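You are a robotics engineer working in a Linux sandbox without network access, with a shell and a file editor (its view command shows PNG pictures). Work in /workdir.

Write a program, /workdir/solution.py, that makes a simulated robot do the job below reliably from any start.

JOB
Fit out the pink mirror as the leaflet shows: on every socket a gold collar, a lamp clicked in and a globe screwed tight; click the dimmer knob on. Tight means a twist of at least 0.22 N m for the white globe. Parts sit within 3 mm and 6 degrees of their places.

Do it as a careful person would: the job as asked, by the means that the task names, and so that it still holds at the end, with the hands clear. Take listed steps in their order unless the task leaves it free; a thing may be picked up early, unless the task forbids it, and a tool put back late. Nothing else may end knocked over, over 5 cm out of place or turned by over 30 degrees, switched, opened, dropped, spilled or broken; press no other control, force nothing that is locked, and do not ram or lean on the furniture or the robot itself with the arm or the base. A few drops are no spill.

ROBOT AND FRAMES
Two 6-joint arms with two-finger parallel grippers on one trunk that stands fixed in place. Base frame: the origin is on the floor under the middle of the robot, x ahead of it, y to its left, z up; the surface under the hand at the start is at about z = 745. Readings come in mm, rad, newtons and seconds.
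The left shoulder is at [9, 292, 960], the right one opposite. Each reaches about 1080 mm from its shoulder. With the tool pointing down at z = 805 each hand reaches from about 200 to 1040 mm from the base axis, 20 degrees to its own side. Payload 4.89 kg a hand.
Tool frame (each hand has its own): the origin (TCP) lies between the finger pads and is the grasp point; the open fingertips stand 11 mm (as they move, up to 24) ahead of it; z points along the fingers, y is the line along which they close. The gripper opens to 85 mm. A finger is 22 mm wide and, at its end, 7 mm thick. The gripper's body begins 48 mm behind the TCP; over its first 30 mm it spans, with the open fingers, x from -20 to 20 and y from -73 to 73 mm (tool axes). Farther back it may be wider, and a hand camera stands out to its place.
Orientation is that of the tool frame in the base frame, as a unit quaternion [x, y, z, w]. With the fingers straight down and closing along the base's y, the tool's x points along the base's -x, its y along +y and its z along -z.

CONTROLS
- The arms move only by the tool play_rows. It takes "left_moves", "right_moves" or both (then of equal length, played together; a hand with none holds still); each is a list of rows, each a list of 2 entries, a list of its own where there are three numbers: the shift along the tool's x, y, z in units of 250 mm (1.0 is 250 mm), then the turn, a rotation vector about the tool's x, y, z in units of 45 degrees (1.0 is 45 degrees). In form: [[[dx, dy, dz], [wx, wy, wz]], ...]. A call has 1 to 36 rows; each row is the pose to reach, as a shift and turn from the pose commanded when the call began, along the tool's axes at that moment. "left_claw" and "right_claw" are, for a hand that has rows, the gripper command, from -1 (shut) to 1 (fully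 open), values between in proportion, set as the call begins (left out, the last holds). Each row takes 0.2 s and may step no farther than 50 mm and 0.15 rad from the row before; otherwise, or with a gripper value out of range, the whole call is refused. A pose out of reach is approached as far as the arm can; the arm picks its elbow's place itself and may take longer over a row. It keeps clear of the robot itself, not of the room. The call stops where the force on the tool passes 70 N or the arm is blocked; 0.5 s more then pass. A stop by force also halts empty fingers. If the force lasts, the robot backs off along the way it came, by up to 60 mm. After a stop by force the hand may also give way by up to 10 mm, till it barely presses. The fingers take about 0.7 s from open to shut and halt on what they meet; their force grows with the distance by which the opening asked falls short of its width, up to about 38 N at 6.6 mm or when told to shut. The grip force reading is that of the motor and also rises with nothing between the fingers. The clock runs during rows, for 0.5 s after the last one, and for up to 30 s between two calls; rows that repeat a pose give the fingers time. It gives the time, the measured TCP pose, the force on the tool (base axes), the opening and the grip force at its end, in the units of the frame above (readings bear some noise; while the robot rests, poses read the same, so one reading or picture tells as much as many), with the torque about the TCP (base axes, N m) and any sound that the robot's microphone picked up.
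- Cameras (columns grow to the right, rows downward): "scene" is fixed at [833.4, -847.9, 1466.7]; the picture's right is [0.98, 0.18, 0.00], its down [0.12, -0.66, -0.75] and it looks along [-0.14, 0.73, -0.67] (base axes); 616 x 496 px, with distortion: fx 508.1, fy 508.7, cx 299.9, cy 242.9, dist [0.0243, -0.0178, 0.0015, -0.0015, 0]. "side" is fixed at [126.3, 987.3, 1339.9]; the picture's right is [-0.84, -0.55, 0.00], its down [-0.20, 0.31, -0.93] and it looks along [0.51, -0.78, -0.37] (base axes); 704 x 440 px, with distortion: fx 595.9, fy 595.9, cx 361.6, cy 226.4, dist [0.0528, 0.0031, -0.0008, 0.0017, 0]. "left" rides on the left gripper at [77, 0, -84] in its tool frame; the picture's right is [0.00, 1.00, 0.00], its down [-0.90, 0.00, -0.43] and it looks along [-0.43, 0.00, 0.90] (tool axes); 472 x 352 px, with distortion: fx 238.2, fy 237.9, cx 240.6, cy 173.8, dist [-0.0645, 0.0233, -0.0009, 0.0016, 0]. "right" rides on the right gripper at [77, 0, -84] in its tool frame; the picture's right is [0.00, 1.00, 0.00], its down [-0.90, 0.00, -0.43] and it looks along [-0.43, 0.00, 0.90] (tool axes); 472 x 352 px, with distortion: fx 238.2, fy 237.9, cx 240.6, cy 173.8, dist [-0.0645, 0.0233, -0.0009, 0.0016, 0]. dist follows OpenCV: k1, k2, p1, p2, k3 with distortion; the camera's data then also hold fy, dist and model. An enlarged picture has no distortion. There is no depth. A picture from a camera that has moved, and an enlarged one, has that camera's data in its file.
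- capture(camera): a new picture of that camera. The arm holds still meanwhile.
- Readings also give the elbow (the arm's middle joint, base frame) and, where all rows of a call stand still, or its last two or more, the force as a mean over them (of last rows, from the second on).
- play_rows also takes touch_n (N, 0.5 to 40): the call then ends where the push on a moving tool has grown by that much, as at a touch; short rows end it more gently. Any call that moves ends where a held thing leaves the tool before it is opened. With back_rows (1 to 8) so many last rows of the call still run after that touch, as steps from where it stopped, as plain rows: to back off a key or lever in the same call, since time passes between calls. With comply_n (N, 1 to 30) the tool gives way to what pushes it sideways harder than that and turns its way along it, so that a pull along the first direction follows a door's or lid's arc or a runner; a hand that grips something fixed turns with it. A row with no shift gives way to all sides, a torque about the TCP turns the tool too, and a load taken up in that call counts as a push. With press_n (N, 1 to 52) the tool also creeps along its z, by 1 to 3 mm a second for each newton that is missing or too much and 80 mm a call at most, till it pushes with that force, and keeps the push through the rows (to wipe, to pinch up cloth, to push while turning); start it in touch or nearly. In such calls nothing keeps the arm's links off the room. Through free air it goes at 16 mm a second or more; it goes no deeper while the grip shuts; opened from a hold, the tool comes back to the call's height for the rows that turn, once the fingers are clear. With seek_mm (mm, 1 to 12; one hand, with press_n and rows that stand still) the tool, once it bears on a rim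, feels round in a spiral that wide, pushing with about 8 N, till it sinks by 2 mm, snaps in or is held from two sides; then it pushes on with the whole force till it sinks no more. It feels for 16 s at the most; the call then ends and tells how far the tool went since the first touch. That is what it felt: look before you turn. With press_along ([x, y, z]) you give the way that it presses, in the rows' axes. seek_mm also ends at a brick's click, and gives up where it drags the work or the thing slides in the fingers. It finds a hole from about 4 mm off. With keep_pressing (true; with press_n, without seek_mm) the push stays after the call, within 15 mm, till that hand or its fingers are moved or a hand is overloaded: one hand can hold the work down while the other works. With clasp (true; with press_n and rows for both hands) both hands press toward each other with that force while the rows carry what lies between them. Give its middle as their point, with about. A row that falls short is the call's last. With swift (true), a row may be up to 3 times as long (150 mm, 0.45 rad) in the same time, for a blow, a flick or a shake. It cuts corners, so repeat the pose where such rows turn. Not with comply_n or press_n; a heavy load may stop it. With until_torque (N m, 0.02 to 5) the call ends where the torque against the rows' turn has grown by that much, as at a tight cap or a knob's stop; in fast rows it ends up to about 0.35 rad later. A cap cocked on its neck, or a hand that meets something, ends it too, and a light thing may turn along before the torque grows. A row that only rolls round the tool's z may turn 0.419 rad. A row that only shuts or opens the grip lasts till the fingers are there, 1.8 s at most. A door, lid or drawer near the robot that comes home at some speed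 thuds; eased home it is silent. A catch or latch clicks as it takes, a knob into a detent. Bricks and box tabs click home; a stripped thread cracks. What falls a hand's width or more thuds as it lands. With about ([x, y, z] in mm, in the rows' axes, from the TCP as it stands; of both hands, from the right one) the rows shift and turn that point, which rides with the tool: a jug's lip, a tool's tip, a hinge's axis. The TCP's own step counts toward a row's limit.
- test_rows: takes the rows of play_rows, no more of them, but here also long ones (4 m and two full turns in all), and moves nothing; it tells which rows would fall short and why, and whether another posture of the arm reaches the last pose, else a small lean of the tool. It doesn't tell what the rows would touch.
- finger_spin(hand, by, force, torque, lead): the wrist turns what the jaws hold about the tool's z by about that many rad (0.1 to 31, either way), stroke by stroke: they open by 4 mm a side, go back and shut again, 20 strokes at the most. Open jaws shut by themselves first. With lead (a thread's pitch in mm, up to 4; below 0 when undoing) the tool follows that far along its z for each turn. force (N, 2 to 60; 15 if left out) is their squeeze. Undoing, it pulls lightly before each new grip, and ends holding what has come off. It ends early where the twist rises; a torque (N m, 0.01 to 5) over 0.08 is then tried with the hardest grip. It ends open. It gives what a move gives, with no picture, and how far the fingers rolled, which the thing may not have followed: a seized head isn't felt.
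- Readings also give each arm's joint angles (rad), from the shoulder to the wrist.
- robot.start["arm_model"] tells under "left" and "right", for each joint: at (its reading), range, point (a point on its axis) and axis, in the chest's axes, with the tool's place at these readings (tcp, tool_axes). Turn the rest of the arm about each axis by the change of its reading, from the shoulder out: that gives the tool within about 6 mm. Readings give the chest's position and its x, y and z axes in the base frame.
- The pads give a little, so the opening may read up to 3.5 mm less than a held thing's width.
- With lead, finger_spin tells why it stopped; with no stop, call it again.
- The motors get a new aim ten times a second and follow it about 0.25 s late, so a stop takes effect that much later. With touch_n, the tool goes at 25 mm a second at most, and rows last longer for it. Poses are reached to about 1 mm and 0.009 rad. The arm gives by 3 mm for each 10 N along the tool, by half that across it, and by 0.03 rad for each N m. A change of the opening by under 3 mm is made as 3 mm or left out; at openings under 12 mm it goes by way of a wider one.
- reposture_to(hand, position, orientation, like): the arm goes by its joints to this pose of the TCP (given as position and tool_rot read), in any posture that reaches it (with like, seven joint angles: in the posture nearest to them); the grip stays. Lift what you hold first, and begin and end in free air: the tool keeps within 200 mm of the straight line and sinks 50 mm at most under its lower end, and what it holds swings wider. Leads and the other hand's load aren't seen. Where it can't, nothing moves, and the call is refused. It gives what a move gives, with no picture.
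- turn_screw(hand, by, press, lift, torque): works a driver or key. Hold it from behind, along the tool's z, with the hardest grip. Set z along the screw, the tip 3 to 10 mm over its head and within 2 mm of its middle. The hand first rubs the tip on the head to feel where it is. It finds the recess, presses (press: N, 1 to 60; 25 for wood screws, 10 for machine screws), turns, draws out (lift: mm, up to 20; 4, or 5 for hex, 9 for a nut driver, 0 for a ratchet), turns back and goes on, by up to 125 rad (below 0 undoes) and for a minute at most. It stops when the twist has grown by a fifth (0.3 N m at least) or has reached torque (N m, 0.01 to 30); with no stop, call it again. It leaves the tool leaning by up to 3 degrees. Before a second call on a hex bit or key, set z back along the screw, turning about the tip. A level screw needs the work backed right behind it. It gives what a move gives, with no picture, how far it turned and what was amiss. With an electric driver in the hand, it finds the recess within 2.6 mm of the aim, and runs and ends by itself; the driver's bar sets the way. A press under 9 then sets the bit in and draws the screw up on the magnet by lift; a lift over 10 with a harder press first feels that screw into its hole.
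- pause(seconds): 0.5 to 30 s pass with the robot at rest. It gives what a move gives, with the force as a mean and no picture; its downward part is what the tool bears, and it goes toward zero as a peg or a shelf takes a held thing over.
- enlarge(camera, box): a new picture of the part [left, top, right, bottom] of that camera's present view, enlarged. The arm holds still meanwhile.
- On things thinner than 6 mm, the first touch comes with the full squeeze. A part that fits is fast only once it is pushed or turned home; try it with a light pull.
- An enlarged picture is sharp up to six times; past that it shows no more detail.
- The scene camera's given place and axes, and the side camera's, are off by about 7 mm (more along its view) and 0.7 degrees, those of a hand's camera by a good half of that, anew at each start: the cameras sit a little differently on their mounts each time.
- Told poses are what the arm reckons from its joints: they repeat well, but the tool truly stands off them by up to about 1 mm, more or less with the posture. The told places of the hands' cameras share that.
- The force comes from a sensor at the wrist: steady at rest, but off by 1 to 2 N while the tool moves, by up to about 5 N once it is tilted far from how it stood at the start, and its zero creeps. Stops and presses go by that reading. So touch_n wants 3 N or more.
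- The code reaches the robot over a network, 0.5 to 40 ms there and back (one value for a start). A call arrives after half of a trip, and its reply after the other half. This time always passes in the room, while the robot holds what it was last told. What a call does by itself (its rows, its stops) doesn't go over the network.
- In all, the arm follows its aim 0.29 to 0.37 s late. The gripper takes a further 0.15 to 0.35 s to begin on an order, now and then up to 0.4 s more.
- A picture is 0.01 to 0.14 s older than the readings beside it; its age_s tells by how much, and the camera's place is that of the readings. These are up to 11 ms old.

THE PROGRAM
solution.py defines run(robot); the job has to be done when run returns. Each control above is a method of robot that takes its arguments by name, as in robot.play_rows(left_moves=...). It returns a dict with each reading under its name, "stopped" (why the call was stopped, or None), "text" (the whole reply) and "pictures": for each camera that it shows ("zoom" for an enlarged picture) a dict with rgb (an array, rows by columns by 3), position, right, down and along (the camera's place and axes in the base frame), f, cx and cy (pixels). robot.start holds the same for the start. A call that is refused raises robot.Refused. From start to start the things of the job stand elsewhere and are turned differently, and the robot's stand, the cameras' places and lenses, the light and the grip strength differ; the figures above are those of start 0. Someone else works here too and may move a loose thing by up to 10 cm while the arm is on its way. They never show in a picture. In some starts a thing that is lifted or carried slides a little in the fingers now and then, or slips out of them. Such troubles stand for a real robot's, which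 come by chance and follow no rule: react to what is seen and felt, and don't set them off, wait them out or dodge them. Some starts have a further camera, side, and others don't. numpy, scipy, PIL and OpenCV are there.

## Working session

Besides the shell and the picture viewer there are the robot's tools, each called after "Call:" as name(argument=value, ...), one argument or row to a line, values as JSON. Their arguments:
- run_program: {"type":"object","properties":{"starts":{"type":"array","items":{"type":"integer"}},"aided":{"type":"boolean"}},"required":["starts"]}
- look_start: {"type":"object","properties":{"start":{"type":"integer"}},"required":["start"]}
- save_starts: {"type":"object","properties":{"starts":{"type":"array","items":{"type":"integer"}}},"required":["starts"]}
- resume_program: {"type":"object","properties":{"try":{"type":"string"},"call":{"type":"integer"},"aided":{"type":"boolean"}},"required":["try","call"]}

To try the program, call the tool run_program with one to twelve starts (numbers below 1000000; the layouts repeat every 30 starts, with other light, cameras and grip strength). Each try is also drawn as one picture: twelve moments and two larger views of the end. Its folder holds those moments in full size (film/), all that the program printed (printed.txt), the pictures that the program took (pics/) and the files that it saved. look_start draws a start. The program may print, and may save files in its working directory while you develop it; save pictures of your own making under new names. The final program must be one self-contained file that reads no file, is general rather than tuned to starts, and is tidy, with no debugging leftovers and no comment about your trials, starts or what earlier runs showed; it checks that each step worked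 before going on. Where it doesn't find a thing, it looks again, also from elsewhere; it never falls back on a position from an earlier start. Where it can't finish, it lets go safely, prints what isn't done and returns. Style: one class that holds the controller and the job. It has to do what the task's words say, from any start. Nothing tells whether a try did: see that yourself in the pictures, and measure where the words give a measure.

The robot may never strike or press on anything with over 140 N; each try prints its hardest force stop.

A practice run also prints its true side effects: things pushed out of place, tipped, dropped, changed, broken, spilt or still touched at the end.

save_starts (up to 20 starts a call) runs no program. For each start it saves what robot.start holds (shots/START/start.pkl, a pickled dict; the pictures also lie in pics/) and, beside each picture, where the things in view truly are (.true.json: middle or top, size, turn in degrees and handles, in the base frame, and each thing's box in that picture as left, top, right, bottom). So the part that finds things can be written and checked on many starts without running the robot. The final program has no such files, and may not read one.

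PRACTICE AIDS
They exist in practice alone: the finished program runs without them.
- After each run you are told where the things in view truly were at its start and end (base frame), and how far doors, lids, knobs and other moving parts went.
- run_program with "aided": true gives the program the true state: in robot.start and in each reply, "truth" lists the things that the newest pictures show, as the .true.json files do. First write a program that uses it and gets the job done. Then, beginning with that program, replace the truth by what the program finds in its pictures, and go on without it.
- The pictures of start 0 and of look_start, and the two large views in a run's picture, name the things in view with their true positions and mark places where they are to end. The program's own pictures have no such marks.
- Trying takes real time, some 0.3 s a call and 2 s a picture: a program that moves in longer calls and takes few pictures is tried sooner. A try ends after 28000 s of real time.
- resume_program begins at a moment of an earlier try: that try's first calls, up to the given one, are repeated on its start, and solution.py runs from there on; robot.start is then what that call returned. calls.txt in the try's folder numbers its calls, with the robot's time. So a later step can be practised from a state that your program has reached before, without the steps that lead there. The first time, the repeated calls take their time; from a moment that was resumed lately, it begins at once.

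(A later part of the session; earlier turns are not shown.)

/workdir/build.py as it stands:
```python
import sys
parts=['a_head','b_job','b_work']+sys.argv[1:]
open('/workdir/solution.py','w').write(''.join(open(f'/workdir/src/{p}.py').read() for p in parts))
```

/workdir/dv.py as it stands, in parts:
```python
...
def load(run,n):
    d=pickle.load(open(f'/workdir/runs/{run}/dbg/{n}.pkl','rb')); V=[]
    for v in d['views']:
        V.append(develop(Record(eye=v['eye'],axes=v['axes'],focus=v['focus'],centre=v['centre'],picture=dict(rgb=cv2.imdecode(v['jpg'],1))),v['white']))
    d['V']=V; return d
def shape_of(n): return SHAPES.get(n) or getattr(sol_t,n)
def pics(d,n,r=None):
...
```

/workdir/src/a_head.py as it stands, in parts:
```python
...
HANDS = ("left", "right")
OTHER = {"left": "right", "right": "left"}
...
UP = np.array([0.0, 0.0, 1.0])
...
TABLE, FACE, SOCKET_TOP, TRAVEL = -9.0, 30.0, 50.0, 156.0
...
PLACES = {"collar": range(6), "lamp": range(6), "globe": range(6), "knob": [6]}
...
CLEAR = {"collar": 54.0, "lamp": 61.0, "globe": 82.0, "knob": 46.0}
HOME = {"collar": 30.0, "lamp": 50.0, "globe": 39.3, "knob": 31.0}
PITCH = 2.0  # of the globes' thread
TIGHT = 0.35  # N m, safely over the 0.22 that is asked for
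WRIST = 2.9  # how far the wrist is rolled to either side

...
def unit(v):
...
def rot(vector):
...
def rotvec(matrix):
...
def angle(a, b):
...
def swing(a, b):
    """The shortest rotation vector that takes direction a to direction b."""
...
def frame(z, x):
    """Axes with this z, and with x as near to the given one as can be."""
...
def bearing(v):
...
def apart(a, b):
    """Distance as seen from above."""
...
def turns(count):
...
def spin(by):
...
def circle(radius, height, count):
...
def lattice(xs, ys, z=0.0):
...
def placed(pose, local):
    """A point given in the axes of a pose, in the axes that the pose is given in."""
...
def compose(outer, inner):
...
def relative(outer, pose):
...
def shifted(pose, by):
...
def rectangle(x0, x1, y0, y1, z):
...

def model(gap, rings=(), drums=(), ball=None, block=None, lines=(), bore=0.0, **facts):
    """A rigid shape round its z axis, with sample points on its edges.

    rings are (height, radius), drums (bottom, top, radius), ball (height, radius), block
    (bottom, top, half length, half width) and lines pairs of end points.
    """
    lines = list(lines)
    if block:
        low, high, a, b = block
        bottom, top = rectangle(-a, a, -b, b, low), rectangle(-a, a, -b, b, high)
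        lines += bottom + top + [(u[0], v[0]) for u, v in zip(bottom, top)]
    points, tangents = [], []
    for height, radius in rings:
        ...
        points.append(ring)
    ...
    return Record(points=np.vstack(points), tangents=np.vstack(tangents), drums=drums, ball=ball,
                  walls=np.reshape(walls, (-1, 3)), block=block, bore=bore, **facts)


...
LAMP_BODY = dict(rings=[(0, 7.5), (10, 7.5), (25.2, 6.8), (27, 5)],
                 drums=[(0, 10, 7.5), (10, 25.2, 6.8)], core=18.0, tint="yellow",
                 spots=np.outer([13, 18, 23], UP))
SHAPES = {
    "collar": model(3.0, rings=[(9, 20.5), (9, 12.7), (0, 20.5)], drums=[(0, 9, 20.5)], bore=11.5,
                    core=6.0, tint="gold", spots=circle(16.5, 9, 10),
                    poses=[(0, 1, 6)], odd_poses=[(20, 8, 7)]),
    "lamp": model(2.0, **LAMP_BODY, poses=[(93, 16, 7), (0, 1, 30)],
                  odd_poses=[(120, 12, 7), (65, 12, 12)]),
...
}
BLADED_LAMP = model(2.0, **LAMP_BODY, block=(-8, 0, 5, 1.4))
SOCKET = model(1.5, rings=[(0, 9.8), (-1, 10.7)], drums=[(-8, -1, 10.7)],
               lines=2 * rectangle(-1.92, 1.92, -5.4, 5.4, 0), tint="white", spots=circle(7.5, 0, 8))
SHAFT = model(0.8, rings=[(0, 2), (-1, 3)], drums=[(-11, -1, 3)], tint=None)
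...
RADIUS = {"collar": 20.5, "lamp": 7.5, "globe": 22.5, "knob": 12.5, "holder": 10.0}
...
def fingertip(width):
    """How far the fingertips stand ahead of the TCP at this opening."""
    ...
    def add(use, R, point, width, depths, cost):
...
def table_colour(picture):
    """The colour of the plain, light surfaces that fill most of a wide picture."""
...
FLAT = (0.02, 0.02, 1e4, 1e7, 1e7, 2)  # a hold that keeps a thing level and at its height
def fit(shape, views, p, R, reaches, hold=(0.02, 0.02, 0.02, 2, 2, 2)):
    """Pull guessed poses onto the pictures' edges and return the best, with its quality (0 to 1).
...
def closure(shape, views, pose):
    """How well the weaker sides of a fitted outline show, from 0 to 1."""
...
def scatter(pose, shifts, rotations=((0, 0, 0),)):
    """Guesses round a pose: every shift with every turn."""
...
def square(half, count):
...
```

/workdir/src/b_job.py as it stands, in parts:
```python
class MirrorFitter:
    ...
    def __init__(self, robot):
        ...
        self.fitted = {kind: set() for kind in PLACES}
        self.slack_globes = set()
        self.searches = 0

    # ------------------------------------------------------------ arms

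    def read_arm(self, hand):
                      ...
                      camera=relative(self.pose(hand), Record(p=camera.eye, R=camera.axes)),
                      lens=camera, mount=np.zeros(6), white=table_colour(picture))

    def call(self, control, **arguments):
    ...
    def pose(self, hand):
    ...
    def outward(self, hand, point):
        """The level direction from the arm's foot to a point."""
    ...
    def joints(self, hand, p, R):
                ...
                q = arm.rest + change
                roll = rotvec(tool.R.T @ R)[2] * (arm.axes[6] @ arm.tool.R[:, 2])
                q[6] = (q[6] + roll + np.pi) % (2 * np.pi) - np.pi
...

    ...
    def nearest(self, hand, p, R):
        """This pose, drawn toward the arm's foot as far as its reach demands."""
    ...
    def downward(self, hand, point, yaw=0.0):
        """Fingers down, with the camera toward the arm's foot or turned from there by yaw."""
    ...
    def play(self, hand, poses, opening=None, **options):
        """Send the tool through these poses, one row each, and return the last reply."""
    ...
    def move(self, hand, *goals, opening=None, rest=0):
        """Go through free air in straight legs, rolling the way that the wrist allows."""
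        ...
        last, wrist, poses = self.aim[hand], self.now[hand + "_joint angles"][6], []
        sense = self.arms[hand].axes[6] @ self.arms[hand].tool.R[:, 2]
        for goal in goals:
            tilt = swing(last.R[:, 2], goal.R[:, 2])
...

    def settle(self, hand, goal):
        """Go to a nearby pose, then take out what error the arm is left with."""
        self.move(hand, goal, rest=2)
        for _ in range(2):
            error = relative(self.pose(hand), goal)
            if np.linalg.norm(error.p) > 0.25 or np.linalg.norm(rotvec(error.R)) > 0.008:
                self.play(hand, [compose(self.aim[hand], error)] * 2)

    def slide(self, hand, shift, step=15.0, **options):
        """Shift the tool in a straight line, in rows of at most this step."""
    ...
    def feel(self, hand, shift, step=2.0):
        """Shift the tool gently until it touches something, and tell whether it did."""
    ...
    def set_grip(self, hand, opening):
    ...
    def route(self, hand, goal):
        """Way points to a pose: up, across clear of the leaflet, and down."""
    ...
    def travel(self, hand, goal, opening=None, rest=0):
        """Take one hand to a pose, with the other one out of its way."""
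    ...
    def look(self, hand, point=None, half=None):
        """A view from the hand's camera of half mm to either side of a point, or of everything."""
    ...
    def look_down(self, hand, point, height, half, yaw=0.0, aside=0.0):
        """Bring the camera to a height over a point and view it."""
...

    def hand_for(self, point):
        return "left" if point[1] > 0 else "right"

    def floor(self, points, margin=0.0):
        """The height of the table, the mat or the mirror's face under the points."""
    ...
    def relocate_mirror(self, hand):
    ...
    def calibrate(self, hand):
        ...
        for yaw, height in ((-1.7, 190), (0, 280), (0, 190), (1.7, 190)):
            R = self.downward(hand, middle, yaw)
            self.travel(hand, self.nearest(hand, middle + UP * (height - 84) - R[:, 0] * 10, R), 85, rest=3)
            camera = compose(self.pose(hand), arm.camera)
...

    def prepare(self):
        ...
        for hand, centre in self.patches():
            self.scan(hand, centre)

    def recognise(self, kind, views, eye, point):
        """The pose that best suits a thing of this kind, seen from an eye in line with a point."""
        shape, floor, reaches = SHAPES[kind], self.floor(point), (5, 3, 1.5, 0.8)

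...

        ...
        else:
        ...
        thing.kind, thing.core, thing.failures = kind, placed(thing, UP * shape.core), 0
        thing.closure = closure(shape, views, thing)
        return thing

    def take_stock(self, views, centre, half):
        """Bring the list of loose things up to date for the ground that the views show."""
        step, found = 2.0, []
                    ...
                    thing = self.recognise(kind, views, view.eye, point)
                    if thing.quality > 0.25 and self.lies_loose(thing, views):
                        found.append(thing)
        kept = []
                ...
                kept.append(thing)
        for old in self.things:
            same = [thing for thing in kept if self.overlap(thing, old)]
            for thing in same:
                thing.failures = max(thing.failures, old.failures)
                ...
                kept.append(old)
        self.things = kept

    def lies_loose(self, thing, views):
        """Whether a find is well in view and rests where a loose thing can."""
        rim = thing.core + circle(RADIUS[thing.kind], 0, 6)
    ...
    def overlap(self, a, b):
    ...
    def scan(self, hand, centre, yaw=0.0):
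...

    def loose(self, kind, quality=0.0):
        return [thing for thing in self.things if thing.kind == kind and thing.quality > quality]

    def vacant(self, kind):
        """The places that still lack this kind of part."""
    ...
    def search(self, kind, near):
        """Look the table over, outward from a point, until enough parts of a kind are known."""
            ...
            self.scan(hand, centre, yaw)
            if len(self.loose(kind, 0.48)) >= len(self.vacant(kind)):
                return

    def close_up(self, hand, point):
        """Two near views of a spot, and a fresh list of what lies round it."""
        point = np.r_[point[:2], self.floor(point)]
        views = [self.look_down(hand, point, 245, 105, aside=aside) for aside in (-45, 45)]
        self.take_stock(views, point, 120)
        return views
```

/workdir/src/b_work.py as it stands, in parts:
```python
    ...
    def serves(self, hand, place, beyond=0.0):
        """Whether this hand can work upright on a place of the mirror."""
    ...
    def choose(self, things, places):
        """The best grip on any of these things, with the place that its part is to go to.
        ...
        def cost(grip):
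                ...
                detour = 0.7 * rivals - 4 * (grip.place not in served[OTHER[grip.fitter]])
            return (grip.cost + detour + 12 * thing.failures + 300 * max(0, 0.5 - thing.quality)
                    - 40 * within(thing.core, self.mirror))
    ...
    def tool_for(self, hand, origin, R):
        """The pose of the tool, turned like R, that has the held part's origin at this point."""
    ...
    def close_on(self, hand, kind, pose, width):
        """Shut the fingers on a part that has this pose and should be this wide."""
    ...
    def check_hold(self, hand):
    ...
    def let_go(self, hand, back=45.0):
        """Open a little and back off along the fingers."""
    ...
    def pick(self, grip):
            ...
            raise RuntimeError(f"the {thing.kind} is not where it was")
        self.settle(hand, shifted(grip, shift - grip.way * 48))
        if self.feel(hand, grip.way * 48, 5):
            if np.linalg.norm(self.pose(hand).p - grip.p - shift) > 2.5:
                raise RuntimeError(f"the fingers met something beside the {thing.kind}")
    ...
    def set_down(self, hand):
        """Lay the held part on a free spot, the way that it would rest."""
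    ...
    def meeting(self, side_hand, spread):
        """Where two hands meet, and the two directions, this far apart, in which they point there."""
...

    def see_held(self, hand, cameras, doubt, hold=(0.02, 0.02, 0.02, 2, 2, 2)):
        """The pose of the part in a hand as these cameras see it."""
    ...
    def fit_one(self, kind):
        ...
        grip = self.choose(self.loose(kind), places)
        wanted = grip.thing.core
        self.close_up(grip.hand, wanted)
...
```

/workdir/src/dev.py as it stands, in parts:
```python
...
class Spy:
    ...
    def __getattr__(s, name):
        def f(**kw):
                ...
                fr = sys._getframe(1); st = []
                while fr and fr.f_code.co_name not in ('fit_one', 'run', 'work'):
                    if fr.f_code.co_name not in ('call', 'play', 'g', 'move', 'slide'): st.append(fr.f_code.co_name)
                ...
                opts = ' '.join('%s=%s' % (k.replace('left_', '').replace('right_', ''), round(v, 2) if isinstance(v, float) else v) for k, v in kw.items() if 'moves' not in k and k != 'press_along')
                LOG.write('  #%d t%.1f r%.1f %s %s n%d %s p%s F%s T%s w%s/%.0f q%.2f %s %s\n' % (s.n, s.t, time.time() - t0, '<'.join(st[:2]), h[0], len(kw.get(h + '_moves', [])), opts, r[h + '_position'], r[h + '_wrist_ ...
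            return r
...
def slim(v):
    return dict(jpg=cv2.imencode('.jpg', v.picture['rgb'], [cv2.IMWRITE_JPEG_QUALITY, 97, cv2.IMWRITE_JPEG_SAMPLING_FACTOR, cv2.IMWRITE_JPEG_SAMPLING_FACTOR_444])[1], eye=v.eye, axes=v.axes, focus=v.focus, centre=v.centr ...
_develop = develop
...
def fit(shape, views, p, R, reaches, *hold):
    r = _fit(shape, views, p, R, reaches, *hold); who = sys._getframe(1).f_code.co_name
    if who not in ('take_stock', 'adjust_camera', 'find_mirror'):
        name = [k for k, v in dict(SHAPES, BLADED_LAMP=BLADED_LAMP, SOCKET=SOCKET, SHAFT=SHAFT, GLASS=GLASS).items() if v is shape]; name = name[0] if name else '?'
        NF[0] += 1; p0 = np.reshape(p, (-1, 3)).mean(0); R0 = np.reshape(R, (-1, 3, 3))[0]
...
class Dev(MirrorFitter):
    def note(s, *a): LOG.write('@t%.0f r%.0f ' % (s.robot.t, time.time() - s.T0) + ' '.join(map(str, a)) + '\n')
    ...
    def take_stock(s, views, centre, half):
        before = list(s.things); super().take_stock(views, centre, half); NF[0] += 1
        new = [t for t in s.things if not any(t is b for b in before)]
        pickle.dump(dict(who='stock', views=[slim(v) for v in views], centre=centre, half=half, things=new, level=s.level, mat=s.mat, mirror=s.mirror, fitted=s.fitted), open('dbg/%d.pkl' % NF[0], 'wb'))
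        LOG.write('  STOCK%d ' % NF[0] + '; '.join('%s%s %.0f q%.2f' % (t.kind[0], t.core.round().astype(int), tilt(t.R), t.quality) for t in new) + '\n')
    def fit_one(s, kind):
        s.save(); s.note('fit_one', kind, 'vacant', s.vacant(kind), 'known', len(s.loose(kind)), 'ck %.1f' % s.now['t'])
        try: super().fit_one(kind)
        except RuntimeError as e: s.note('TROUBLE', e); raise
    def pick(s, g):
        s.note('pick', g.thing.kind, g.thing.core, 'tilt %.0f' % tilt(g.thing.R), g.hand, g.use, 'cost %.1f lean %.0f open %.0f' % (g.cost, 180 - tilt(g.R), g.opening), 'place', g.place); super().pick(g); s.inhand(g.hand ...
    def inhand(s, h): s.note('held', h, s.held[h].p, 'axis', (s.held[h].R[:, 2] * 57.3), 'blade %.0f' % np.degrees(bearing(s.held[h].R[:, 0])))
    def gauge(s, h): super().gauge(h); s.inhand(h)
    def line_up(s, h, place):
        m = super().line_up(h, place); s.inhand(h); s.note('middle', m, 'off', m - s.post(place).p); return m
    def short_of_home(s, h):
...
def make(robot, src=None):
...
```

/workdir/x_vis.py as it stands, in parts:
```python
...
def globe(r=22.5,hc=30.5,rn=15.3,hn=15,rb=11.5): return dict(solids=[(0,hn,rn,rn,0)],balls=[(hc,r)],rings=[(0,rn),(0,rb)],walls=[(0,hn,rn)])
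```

```bash
cd /workdir; cp -r src /tmp/src_before_ctx; python3 - <<'EOF'
import re
def sub(path, old, new, count=1):
    s=open(path).read()
    assert s.count(old)>=1, (path, old[:60])
    open(path,'w').write(s.replace(old,new) if count==0 else s.replace(old,new,count))
H,J,W='src/a_head.py','src/b_job.py','src/b_work.py'
sub(H,'WRIST = 2.9 ','WRIST = 2.85 ')
sub(H,'''BLADED_LAMP = model(2.0, **LAMP_BODY, block=(-8, 0, 5, 1.4))
''','''# Between the fingers a part lies in shadow, so its tint is not relied on there.
UNTINTED = {kind: Record(**dict(vars(shape), tint=None)) for kind, shape in SHAPES.items()}
BLADED_LAMP = model(2.0, **dict(LAMP_BODY, tint=None), block=(-8, 0, 5, 1.4))
''')
sub(J,'''        self.slack_globes = set()
        self.searches = 0
''','''        self.slack_globes = set()
        self.prepared = False
        self.searches = self.mishaps = self.pulls = 0
''')
sub(J,'''                      lens=camera, mount=np.zeros(6), white=table_colour(picture))
''','''                      sense=np.sign(np.dot(told["axis"][6], told["tool_axes"][2])),
                      lens=camera, mount=np.zeros(6), white=table_colour(picture))
''')
sub(J,"rotvec(tool.R.T @ R)[2] * (arm.axes[6] @ arm.tool.R[:, 2])","rotvec(tool.R.T @ R)[2] * arm.sense")
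sub(J,'''        sense = self.arms[hand].axes[6] @ self.arms[hand].tool.R[:, 2]
''','''        sense = self.arms[hand].sense
''')
sub(J,'''    def settle(self, hand, goal):
        """Go to a nearby pose, then take out what error the arm is left with."""
        self.move(hand, goal, rest=2)
        for _ in range(2):
            error = relative(self.pose(hand), goal)
            if np.linalg.norm(error.p) > 0.25 or np.linalg.norm(rotvec(error.R)) > 0.008:
                self.play(hand, [compose(self.aim[hand], error)] * 2)
''','''    def settle(self, hand, *goals):
        """Go to a pose, then take out the error that the arm is left with if that is large."""
        self.move(hand, *goals, rest=2)
        error = relative(self.pose(hand), goals[-1])
        if np.linalg.norm(error.p[:2]) > 0.9 or np.linalg.norm(rotvec(error.R)) > 0.015:
            self.play(hand, [compose(self.aim[hand], error)] * 2)
''')
sub(J,'''    def hand_for(self, point):
''','''    def variation(self):
        """A turn that changes with each mishap, so that a second look differs from the first."""
        return (0.0, 0.5, -0.5)[self.mishaps % 3]

    def hand_for(self, point):
''')
sub(J,"R = self.downward(hand, middle, yaw)\n            self.travel(hand, self.nearest(hand, middle + UP * (height - 84)","R = self.downward(hand, middle, yaw + self.variation())\n            self.travel(hand, self.nearest(hand, middle + UP * (height - 84)")
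sub(J,'''            self.scan(hand, centre)

    def recognise''','''            self.scan(hand, centre)
        self.prepared = True

    def recognise''')
sub(J,'''        thing.closure = closure(shape, views, thing)
        return thing
''','''        return thing
''')
sub(J,'''        """Bring the list of loose things up to date for the ground that the views show."""''','''        """Bring the list of loose things up to date from some views, and return what they show."""''')
sub(J,'''                    if thing.quality > 0.25 and self.lies_loose(thing, views):
''','''                    if (thing.quality > 0.3 and closure(SHAPES[kind], views, thing) > 0.55
                            and self.lies_loose(thing, views)):
''')
sub(J,'''        for old in self.things:
            same = [thing for thing in kept if self.overlap(thing, old)]
''','''        seen = list(kept)
        for old in self.things:
            same = [thing for thing in seen if self.overlap(thing, old)]
''')
sub(J,'''        self.things = kept

''','''        self.things = kept
        return seen

''')
sub(J,'''    def loose(self, kind, quality=0.0):
        return [thing for thing in self.things if thing.kind == kind and thing.quality > quality]
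''','''    def loose(self, kind):
        return [thing for thing in self.things if thing.kind == kind]
''')
sub(J,"if len(self.loose(kind, 0.48)) >= len(self.vacant(kind)):","if sum(thing.failures < 3 for thing in self.loose(kind)) >= len(self.vacant(kind)):")
sub(J,'''        """Two near views of a spot, and a fresh list of what lies round it."""
        point = np.r_[point[:2], self.floor(point)]
        views = [self.look_down(hand, point, 245, 105, aside=aside) for aside in (-45, 45)]
        self.take_stock(views, point, 120)
        return views
''','''        """The things round a spot, as measured in two near views."""
        point = np.r_[point[:2], self.floor(point)]
        views = [self.look_down(hand, point, 245, 105, self.variation(), aside) for aside in (-45, 45)]
        return self.take_stock(views, point, 120)
''')
s=open(W).read()
s=s.replace("300 * max(0, 0.5 - thing.quality)","100 * max(0, 0.45 - thing.quality)")
s=s.replace('''        self.settle(hand, shifted(grip, shift - grip.way * 48))
        if self.feel(hand, grip.way * 48, 5):
''','''        if self.feel(hand, grip.way * 48 + shift, 5):
''')
a=s.index('    def see_held(self')
s=s[:a]+'''    def see_held(self, hand, cameras, shifts, tilts, hold=(0.02, 0.02, 0.02, 2, 2, 2)):
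        """Measure anew how the part lies in a hand, and return the cameras' views.

        The search starts from these shifts along the tool's x and z and tilts between the pads.
        """
        held, part, axes = self.held[hand], self.part(hand), self.pose(hand).R
        shape = UNTINTED[held.kind]
        core = placed(part, UP * shape.core)
        views = [self.look(camera, core - part.R[:, 2] * 5, 1.2 * RADIUS[held.kind] + 24) for camera in cameras]
        p, R = scatter(Record(p=core, R=part.R), np.array(shifts) @ axes.T[::2], np.outer(tilts, axes[:, 1]))
        seen = fit(shape, views, p - R[:, :, 2] * shape.core, R, (3.5, 2, 1, 0.5), hold)
        if seen.quality < 0.25:
            raise RuntimeError(f"the {held.kind} is not seen in the {hand} hand")
        vars(held).update(vars(relative(self.pose(hand), seen)))
        return views

    def gauge(self, hand):
        """Measure the part in a hand with both cameras, and return the other camera's view."""
        shifts = lattice([0, 4, -4], [0, 4, -4])[..., :2].reshape(-1, 2)
        return self.see_held(hand, [hand, OTHER[hand]], shifts, [0, 0.25, -0.25])[1]

    def gauge_for_fitting(self, hand):
        """Measure a part that is held along its axis, and find which way a lamp's blade faces."""
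        view = self.gauge(hand)
        if self.held[hand].kind == "lamp":
            lamp = self.part(hand)
            blade = fit(BLADED_LAMP, [view], *scatter(lamp, 0 * UP, np.outer(turns(18) / 2, lamp.R[:, 2])),
                        (1.2, 0.7, 0.4, 0.4), (0.3, 0.3, 0.3, 30, 30, 30))
            self.held[hand].R = self.pose(hand).R.T @ frame(lamp.R[:, 2], blade.R[:, 0])

    def has_slid(self, hand):
        """Measure the part with the hand's own camera, and tell whether it has moved in the fingers."""
        part = self.held[hand]
        before = Record(p=part.p, R=part.R)
        tilts = [0] if part.kind in ("lamp", "globe") else [0, 0.15, -0.15, 0.35, -0.35]
        self.see_held(hand, [hand], [(0, 0), (3, 0), (-3, 0)], tilts,
                      (0.02, 0.02, 10 if part.kind == "lamp" else 0.02, 200, 200, 1e6))
        return np.linalg.norm((part.p - before.p)[::2]) > 2.2 or angle(part.R[:, 2], before.R[:, 2]) > 0.07

    def show(self, hand):
        """Hold a part that is gripped along its axis up to the other hand's camera."""
        viewer = OTHER[hand]
        point, toward, across = self.meeting(viewer, np.pi / 2)
        self.travel(hand, self.tool_for(hand, point, frame(across, [-1, 0, 0]) @ spin(self.variation())))
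        self.move(viewer, *self.route(viewer, Record(p=point - toward * 55, R=frame(toward, across))),
                  opening=85, rest=3)
        self.check_hold(hand)
        self.gauge_for_fitting(hand)

    def hand_over(self, giver):
        """Let the other hand take the part from its top, along its axis."""
        taker, part = OTHER[giver], self.held[giver]
        point, toward, across = self.meeting(giver, angle(UP, -part.R[:, 2]))
        width, depth, opening = {"lamp": (13.5, 37.3, 30), "globe": (44, 40, 62)}.get(part.kind, (25, 33, 40))
        self.travel(giver, self.tool_for(giver, point, frame(toward, across) @ frame(UP, -part.R[:, 2]).T))
        self.check_hold(giver)
        standby = Record(p=point - across * (depth + 55), R=frame(across, [-1, 0, 0]))
        self.move(taker, *self.route(taker, standby), opening=opening, rest=3)
        self.check_hold(giver)
        self.gauge(giver)
        if part.kind != "globe":
            edges = lattice([-11, 11], [0]).reshape(-1, 3) + UP * [[[fingertip(part.width)]], [[part.p[2] - 22]]]
            depth = max(depth, ((edges - part.p) @ part.R[:, 2]).max() + 1.5 + fingertip(width))
        if not 1.3 < angle(UP, -part.R[:, 2]) < 2.3 or depth > 44:
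            raise RuntimeError(f"the {part.kind} lies badly in the {giver} hand")
        seen = self.part(giver)
        self.settle(taker, Record(p=placed(seen, UP * depth), R=frame(-seen.R[:, 2], [-1, 0, 0])))
        self.held[taker] = self.close_on(taker, part.kind, seen, width)
        self.held[giver] = None
        self.set_grip(giver, part.width + 20)
        self.move(giver, shifted(self.aim[giver], -toward * (45 if part.kind == "globe" else 30)),
                  opening=85, rest=2)
        self.check_hold(taker)
        self.gauge_for_fitting(taker)

    # ------------------------------------------------------------ fitting

    def upright(self, hand, R):
        """The turn of the tool next to R with the held part upright and a blade along its slot."""
        part = self.held[hand]
        R = rot(swing(R @ part.R[:, 2], UP)) @ R
        if part.kind == "lamp":
            off = bearing(self.mirror.R[:, 1]) - bearing(R @ part.R[:, 0])
            R = spin((off + np.pi / 2) % np.pi - np.pi / 2) @ R
        return R

    def hover(self, hand, place, shape, rise=0.0):
        """Go over a place and return the middle of the shape that stands this high over its top."""
        for _ in range(2):
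            post = shifted(self.post(place), UP * rise)
            R = self.downward(hand, post.p)
            R = self.upright(hand, R) if self.held[hand] else R
            self.travel(hand, self.nearest(hand, np.r_[post.p[:2], self.level + TRAVEL] - R[:, 0] * 20, R), rest=2)
            view = self.look(hand, placed(post, UP * shape.core), 36)
            seen = fit(shape, [view], *scatter(post, square(4, 5)), (1.5, 0.8, 0.4), FLAT)
            if seen.quality > 0.3 and apart(seen.p, post.p) < 7:
                return seen.p
            self.relocate_mirror(hand)
            if not self.serves(hand, place):
                break
        raise RuntimeError("the place on the mirror was not found")

    def line_up(self, hand, place):
        """Bring the held part upright to just over its place, and return the middle of that."""
        part = self.held[hand]
        for _ in range(3):
            middle = self.hover(hand, place, {"globe": SHAPES["lamp"], "knob": SHAFT}.get(part.kind, SOCKET))
            self.check_hold(hand)
            if not (self.has_slid(hand) and part.kind in ("lamp", "globe")):
                break
            self.show(hand)
        if angle(part.R[:, 2], -UP) > 0.45:
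            raise RuntimeError(f"the {part.kind} has tipped in the fingers")
        R = self.upright(hand, self.aim[hand].R)
        goal = self.tool_for(hand, np.r_[middle[:2], self.level + CLEAR[part.kind]], R)
        self.settle(hand, self.nearest(hand, goal.p + UP * 8, R), goal)
        return middle

    def short_of_home(self, hand):
        return self.part(hand).p[2] - self.level - HOME[self.held[hand].kind]

    def lower(self, hand, step):
        """Let the held part down until it touches, and return how far it is then from home."""
        self.feel(hand, -UP * (self.short_of_home(hand) + 3), step)
        return self.short_of_home(hand)

    def press(self, hand, force, **options):
        """Push the held part straight down, ease off again, and tell whether it clicked."""
        R = self.aim[hand].R
        reply = self.play(hand, [self.aim[hand]] * 12, press_n=force, press_along=(-UP @ R).tolist(), **options)
        give = max(0, reply[hand + "_wrist_force"][2]) / 4.0
        self.aim[hand] = Record(p=self.pose(hand).p - UP * give, R=R)
        self.slide(hand, UP * give)
        return any(sound in reply["text"].partition("heard")[2] for sound in ("snap", "click"))

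    def is_on(self, hand, kind, middle):
        """Whether the camera sees a part at home on the place with this middle."""
        shape, home = SHAPES[kind], Record(p=np.r_[middle[:2], self.level + HOME[kind]], R=np.eye(3))
        view = self.look(hand, placed(home, UP * shape.core), RADIUS[kind] + 25)
        seen = fit(shape, [view], *scatter(home, square(2, 3)), (2, 1, 0.6), FLAT)
        return seen.quality > 0.28 and apart(seen.p, middle) < 2.5

    def seat_collar(self, hand, place):
        middle = self.line_up(hand, place)
        if self.lower(hand, 5) > 4:
            self.press(hand, 8, seek_mm=4)
            if self.lower(hand, 5) > 4:
                return False
        self.let_go(hand)
        if not self.is_on(hand, "collar", middle):
            raise RuntimeError("the collar does not sit on its socket")
        self.fitted["collar"].add(place)
        return True

    def click_in(self, hand, place):
        """Press a lamp or the knob home. If no click is heard, try it with a light pull."""
        self.line_up(hand, place)
        self.lower(hand, 2)
        clicked = self.press(hand, 25) or self.press(hand, 32, seek_mm=3)
        if not clicked:
            height = self.pose(hand).p[2]
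            clicked = (self.short_of_home(hand) < 2.5 and self.feel(hand, UP * 7, 1)
                       and self.pose(hand).p[2] < height + 2)
        if clicked:
            self.fitted[self.held[hand].kind].add(place)
            self.let_go(hand)
        return clicked

    def set_globe_on(self, hand, place):
        middle = self.line_up(hand, place)
        if self.lower(hand, 5) > 9:
            self.press(hand, 8, seek_mm=4)
            if self.lower(hand, 2) > 9:
                return False
        self.held[hand] = None
        self.fitted["globe"].add(place)
        self.slack_globes.add(place)
        self.screw_tight(hand, place, middle)
        return True

    def wrist_room(self, hand):
        """How far the wrist can still roll clockwise, as seen from above."""
        return WRIST - self.arms[hand].sense * self.now[hand + "_joint angles"][6]

    def roll(self, hand, by, step, rest=0, **options):
        """Roll the tool clockwise about its own axis, following the thread."""
        count = int(abs(by) / step) + 1
        poses = [compose(self.aim[hand], Record(p=UP * PITCH * turn / (2 * np.pi), R=spin(turn)))
                 for turn in np.arange(1, count + 1) * by / count]
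        return self.play(hand, poses + poses[-1:] * rest, **options)

    def regrip(self, hand, middle, squeeze):
        """Open, wind the wrist back and close again, upright and centred; tell if a globe is felt."""
        self.set_grip(hand, 56)
        self.move(hand, Record(p=np.r_[middle[:2], self.level + HOME["globe"] + 42],
                               R=frame(-UP, self.aim[hand].R[:, 0])))
        self.roll(hand, self.wrist_room(hand) - 2 * WRIST, 0.415)
        self.set_grip(hand, 44 - squeeze)
        return 41 < self.width(hand) < 48

    def tighten(self, hand):
        """Turn on in small steps, and tell whether the globe withstood the twist that is wanted."""
        twist = 0.0
        for _ in range(10):
            if self.wrist_room(hand) < 0:
                break
            twist = self.roll(hand, 0.1 if 0 < twist < 0.2 else 0.05, 0.04, rest=1)[hand + "_torque"][2]
            if twist > TIGHT:
                return True
        return False

    def screw_tight(self, hand, place, middle):
        """Screw down a globe that sits on its socket. A light grip bounds the twist on it."""
        squeeze, tight = 5.5, False
        for stroke in range(8):
            if not self.regrip(hand, middle, squeeze):
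                self.fitted["globe"].discard(place)
                self.slack_globes.discard(place)
                raise RuntimeError("the globe is not on its socket")
            if self.roll(hand, self.wrist_room(hand), 0.415 if stroke < 3 else 0.2, until_torque=0.2)["stopped"]:
                tight = self.tighten(hand)
                if tight:
                    break
            squeeze += 1.5 * (stroke > 2)
        self.let_go(hand)
        if not (tight and self.is_on(hand, "globe", middle)):
            raise RuntimeError("the globe is not screwed home")
        self.slack_globes.discard(place)

    def install(self, hand, place):
        kind = self.held[hand].kind
        attempt = {"collar": self.seat_collar, "globe": self.set_globe_on}.get(kind, self.click_in)
        for _ in range(3):
            if attempt(hand, place):
                return
            self.mishaps += 1
            self.move(hand, shifted(self.aim[hand], UP * 45))
            if kind in ("lamp", "globe"):
                self.show(hand)
        raise RuntimeError(f"the {kind} did not go home")

    # ------------------------------------------------------------ the job

    def pull_mirror(self, far):
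        """Draw the mirror 20 mm nearer, by the socket opposite a place that is out of reach."""
        self.pulls += 1
        away = self.outward(self.hand_for(self.post(far).p), self.post(far).p)
        top = min((self.post(place).p for place in range(6)), key=lambda top: unit(top - self.mirror.p) @ away)
        hand = self.hand_for(top)
        self.travel(hand, Record(p=top + UP * 65, R=self.downward(hand, top)), 70)
        if self.feel(hand, -UP * 50, 5):
            raise RuntimeError("the fingers met something beside the socket")
        self.set_grip(hand, 0)
        self.slide(hand, unit((top - self.mirror.p) * [1, 1, 0]) * 21, 2, touch_n=35)
        self.let_go(hand, 60)
        self.relocate_mirror(hand)

    def fit_one(self, kind):
        """Fit one more part of a kind, or move one to where it can be fitted from."""
        places = self.vacant(kind)
        for place in places + list(self.slack_globes):
            hands = [hand for hand in HANDS if self.serves(hand, place)]
            if not hands and self.pulls < 2:
                return self.pull_mirror(place)
            if hands and place in self.slack_globes:
                middle = self.hover(hands[0], place, SHAPES["globe"], HOME["globe"] - SOCKET_TOP + 2)
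                self.set_grip(hands[0], 56)
                return self.screw_tight(hands[0], place, middle)
        if not any(thing.failures < 3 for thing in self.loose(kind)):
            self.search(kind, self.mirror.p)
        if not self.loose(kind):
            raise RuntimeError(f"no {kind} was found")
        grip = self.choose(self.loose(kind), places)
        self.scene_of_work = wanted = grip.thing.core
        grip.thing.failures += 1
        there = [thing for thing in self.close_up(grip.hand, wanted)
                 if thing.kind == kind and apart(thing.core, wanted) < 30]
        if not there:
            raise RuntimeError(f"the {kind} is no longer there")
        grip = self.choose(there, places)
        self.pick(grip)
        if grip.place is None:
            return self.set_down(grip.hand)
        if grip.use == "pass":
            self.hand_over(grip.hand)
        elif kind == "lamp":
            self.show(grip.hand)
        self.install(grip.fitter, grip.place)

    def free_hands(self):
        """Set down what the hands still hold, open them and draw them back."""
        for hand in sorted(HANDS, key=lambda hand: self.held[hand] is not None):
            self.aim[hand] = self.pose(hand)
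            if self.held[hand] and self.width(hand) > 6:
                try:
                    self.set_down(hand)
                    continue
                except RuntimeError as trouble:
                    print(f"Letting go: {trouble}")
            if self.held[hand] or self.aim[hand].p[2] < self.level + TRAVEL + 20:
                self.let_go(hand)

    def attempt(self, step, *arguments):
        """Take a step, and tell whether it went without a mishap."""
        try:
            step(*arguments)
            return True
        except (RuntimeError, self.robot.Refused) as trouble:
            print(f"Mishap: {trouble}")
            self.mishaps += 1
            return False

    def fit_all(self, kind):
        """Fit every part of a kind, and tell whether that succeeded."""
        for _ in range(4 * len(PLACES[kind]) + 6):
            if not self.attempt(self.fit_one, kind):
                near = min((self.pose(hand).p for hand in HANDS), key=lambda p: abs(p[1]))
                self.attempt(self.free_hands)
                if len(self.loose(kind)) < len(self.vacant(kind)):
                    self.attempt(self.search, kind, near)
            if not self.vacant(kind) and not self.slack_globes:
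                return True
        return False

    def work(self):
        prepared = False
        for _ in range(3):
            prepared = self.attempt(self.prepare)
            if prepared:
                break
            self.attempt(self.free_hands)
        done = prepared and all(self.fit_all(kind) for kind in PLACES)
        for hand in HANDS:
            self.attempt(self.park, hand)
        if done:
            print("The mirror is fitted out.")
        else:
            missing = ", ".join(f"{len(self.vacant(kind))} {kind}(s)" for kind in PLACES)
            print(f"Not done: {missing} still to fit, {len(self.slack_globes)} globe(s) not tight.")
'''
s=s.replace("self.scene_of_work = wanted =","wanted =")
open(W,'w').write(s)
sub(J,"        self.prepared = False\n","")
sub(J,"        self.prepared = True\n","")
sub(H,'''        [(0, 0, 0)],''','',1) if 0 else None
sub(H,'''lines=2 * rectangle(-1.92, 1.92, -5.4, 5.4, 0), tint="white", spots=circle(7.5, 0, 8))''','''lines=2 * rectangle(-1.92, 1.92, -5.4, 5.4, 0), tint="white", spots=circle(7.5, 0, 8))''')
sub(H,"lines=(), bore=0.0, **facts):","lines=(), bore=0.0, core=0.0, **facts):")
sub(H,"block=block, bore=bore, **facts)","block=block, bore=bore, core=core, **facts)")
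EOF
python3 - <<'EOF'
import pickle,numpy as np
s=pickle.load(open('/workdir/shots/0/start.pkl','rb'))
for h in ('left','right'):
    t=s['arm_model'][h]; print(h,np.dot(t['axis'][6],t['tool_axes'][2]),t['range'])
EOF
```

```text
left -1.00000016 [[-2.96706, 2.96706], [-1.65806, 1.95477], [0.0, 0.0], [0.03491, 2.86234], [-1.15192, 4.76475], [-2.96706, 2.96706], [-3.05433, 3.05433]]
right 1.0000001 [[-2.96706, 2.96706], [-1.65806, 1.95477], [0.0, 0.0], [0.03491, 2.86234], [-1.15192, 4.76475], [-2.96706, 2.96706], [-3.05433, 3.05433]]
```

```bash
cd /workdir; python3 - <<'EOF'
s=open('src/b_work.py').read()
s=s.replace("                self.set_grip(hands[0], 56)\n","")
open('src/b_work.py','w').write(s)
s=open('src/dev.py').read()
s=s.replace("if who not in ('take_stock', 'adjust_camera', 'find_mirror'):","if who not in ('recognise', 'adjust_camera', 'find_mirror'):")
s=s.replace("name = name[0] if name else '?'","name = (name + [k for k, v in UNTINTED.items() if v is shape] + ['?'])[0]")
s=s.replace("before = list(s.things); super().take_stock(views, centre, half); NF[0] += 1\n        new = [t for t in s.things if not any(t is b for b in before)]","new = super().take_stock(views, centre, half); NF[0] += 1")
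s=s.replace("for t in new) + '\\n')\n","for t in new) + '\\n')\n        return new\n")
s=s.replace("    def gauge(s, h): super().gauge(h); s.inhand(h)\n","""    def gauge_for_fitting(s, h): super().gauge_for_fitting(h); s.inhand(h)
    def has_slid(s, h):
        r = super().has_slid(h); s.inhand(h)
        if r: s.note('SLID')
        return r
    def attempt(s, step, *a):
        def g():
            try: step(*a)
            except Exception as e: s.note('TROUBLE', type(e).__name__, e); raise
        return super().attempt(g)
""")
s=s.replace("""        try: super().fit_one(kind)
        except RuntimeError as e: s.note('TROUBLE', e); raise
""","""        super().fit_one(kind)
""")
s=s.replace("m = super().line_up(h, place); s.inhand(h); s.note(","m = super().line_up(h, place); s.note(")
s=s.replace("centre=v.centre, white=v.white)","centre=v.centre, white=v.white, clear=cv2.imencode('.png', v.clear)[1])")
s=s.replace("('fit_one', 'run', 'work')","('fit_one', 'run', 'work', 'g')")
s=s.replace("(r['stopped'] or '')[:110]","(r['stopped'] or '')[:75].replace('stopped in ', '').replace(' hand): the', ')')")
open('src/dev.py','w').write(s)
s=open('dv.py').read()
s=s.replace("v['white']))\n","v['white']))\n        if 'clear' in v: V[-1].clear=cv2.imdecode(v['clear'],0)\n")
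open('dv.py','w').write(s)
EOF
cat > src/d_a.py <<'EOF'
class Exp(Dev):
    off = 1
    def prepare(s):
        super().prepare()
        far = sorted(range(6), key=lambda k: -min(apart(s.post(k).p, s.arms[h].pivots[0]) for h in HANDS))
        left = max(range(6), key=lambda k: s.post(k).p[1])
        for k in ('collar', 'lamp', 'globe'): PLACES[k] = [far[0], left if left != far[0] else far[1]]
        s.note('places', PLACES)
    def hover(s, hand, place, shape, rise=0.0):
        m = super().hover(hand, place, shape, rise)
        if s.off and s.held[hand] and s.held[hand].kind == 'lamp':
            s.off = 0; m = m + s.mirror.R[:, 0] * 2.2; s.note('OFFSET TEST')
        return m
def run(robot):
    j = make(robot); j.__class__ = Exp; j.work(); print(j.fitted, j.slack_globes, j.now['t'], time.time() - j.T0)
    for n, place in enumerate(j.fitted['globe']):
        h = [h for h in HANDS if j.serves(h, place)][0]
        m = j.hover(h, place, SHAPES['globe'], HOME['globe'] - SOCKET_TOP)
        j.regrip(h, m, 12); j.note('TORQUE TEST', n)
        if n == 0: j.set_grip(h, 56); j.roll(h, 1.0, 0.4); j.set_grip(h, 32)
        for k in range(12):
            r = j.roll(h, 0.05 if n else -0.05, 0.06, rest=1)
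            if 'heard' in r['text'] or abs(r[h + '_torque'][2]) > 1.1: break
        j.let_go(h)
EOF
python3 build.py dev d_a; python3 -c "import ast;ast.parse(open('solution.py').read())"
```

```text
(no output)
```

Call:
run_program(
  starts=[2],
  aided=true,
)

```text
start 2: the program ran to its end; ended at 505 s after 341 calls; force stops 0; side effects: none; picture: runs/014_start2/film.png
truly, at the start (base frame, mm): pink vanity mirror middle [762.0, -61.0, 779.0], turned -11.0 degrees; gold collar middle [886.0, 277.0, 758.0], turned -173.0 degrees; gold collar middle [927.0, 174.0, 758.0], turned -139.0 degrees; gold collar middle [880.0, 111.0, 758.0], turned -90.0 degrees; gold collar middle [806.0, 255.0, 758.0], turned -90.0 degrees; gold collar middle [813.0, 175.0, 758.0], turned -73.0 degrees; gold collar middle [806.0, 111.0, 758.0], turned -90.0 degrees; yellow lamp capsule middle [725.0, 255.0, 774.0], turned -90.0 degrees; white globe middle [832.0, -274.0, 775.0], turned 79.0 degrees; yellow lamp capsule middle [966.0, 260.0, 753.0], turned 118.0 degrees; white globe middle [798.0, -443.0, 775.0], turned 1.0 degrees; yellow lamp capsule middle [736.0, 314.0, 752.0], turned -38.0 degrees; white globe middle [768.0, -381.0, 775.0], turned 128.0 degrees; yellow lamp capsule middle [596.0, 142.0, 752.0], turned 77.0 degrees; white globe middle [775.0, -290.0, 781.0], turned -90.0 degrees; yellow lamp capsule middle [712.0, 324.0, 753.0], turned 161.0 degrees
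truly, at the end (base frame, mm): pink vanity mirror middle [746.0, -68.0, 779.0], turned -10.0 degrees; gold collar middle [886.0, 277.0, 758.0], turned -173.0 degrees; gold collar middle [927.0, 174.0, 758.0], turned -139.0 degrees; gold collar middle [880.0, 111.0, 758.0], turned -90.0 degrees; gold collar middle [806.0, 255.0, 758.0], turned -90.0 degrees; gold collar middle [647.0, 29.0, 788.0], turned -92.0 degrees; gold collar middle [873.0, -12.0, 788.0], turned -93.0 degrees; yellow lamp capsule middle [647.0, 29.0, 814.0], turned 168.0 degrees; white globe middle [832.0, -274.0, 775.0], turned 79.0 degrees; yellow lamp capsule middle [966.0, 260.0, 753.0], turned 118.0 degrees; white globe middle [798.0, -443.0, 775.0], turned 1.0 degrees; yellow lamp capsule middle [736.0, 314.0, 752.0], turned -38.0 degrees; white globe middle [768.0, -381.0, 775.0], turned 128.0 degrees; yellow lamp capsule middle [873.0, -12.0, 814.0], turned 169.0 degrees; white globe middle [873.0, -12.0, 820.0], turned -100.0 degrees; yellow lamp capsule middle [712.0, 324.0, 753.0], turned 161.0 degrees
The mirror is fitted out.
{'collar': {0, 1}, 'lamp': {0, 1}, 'globe': {0, 1}, 'knob': {6}} set() 447.2 656.6763541698456
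```

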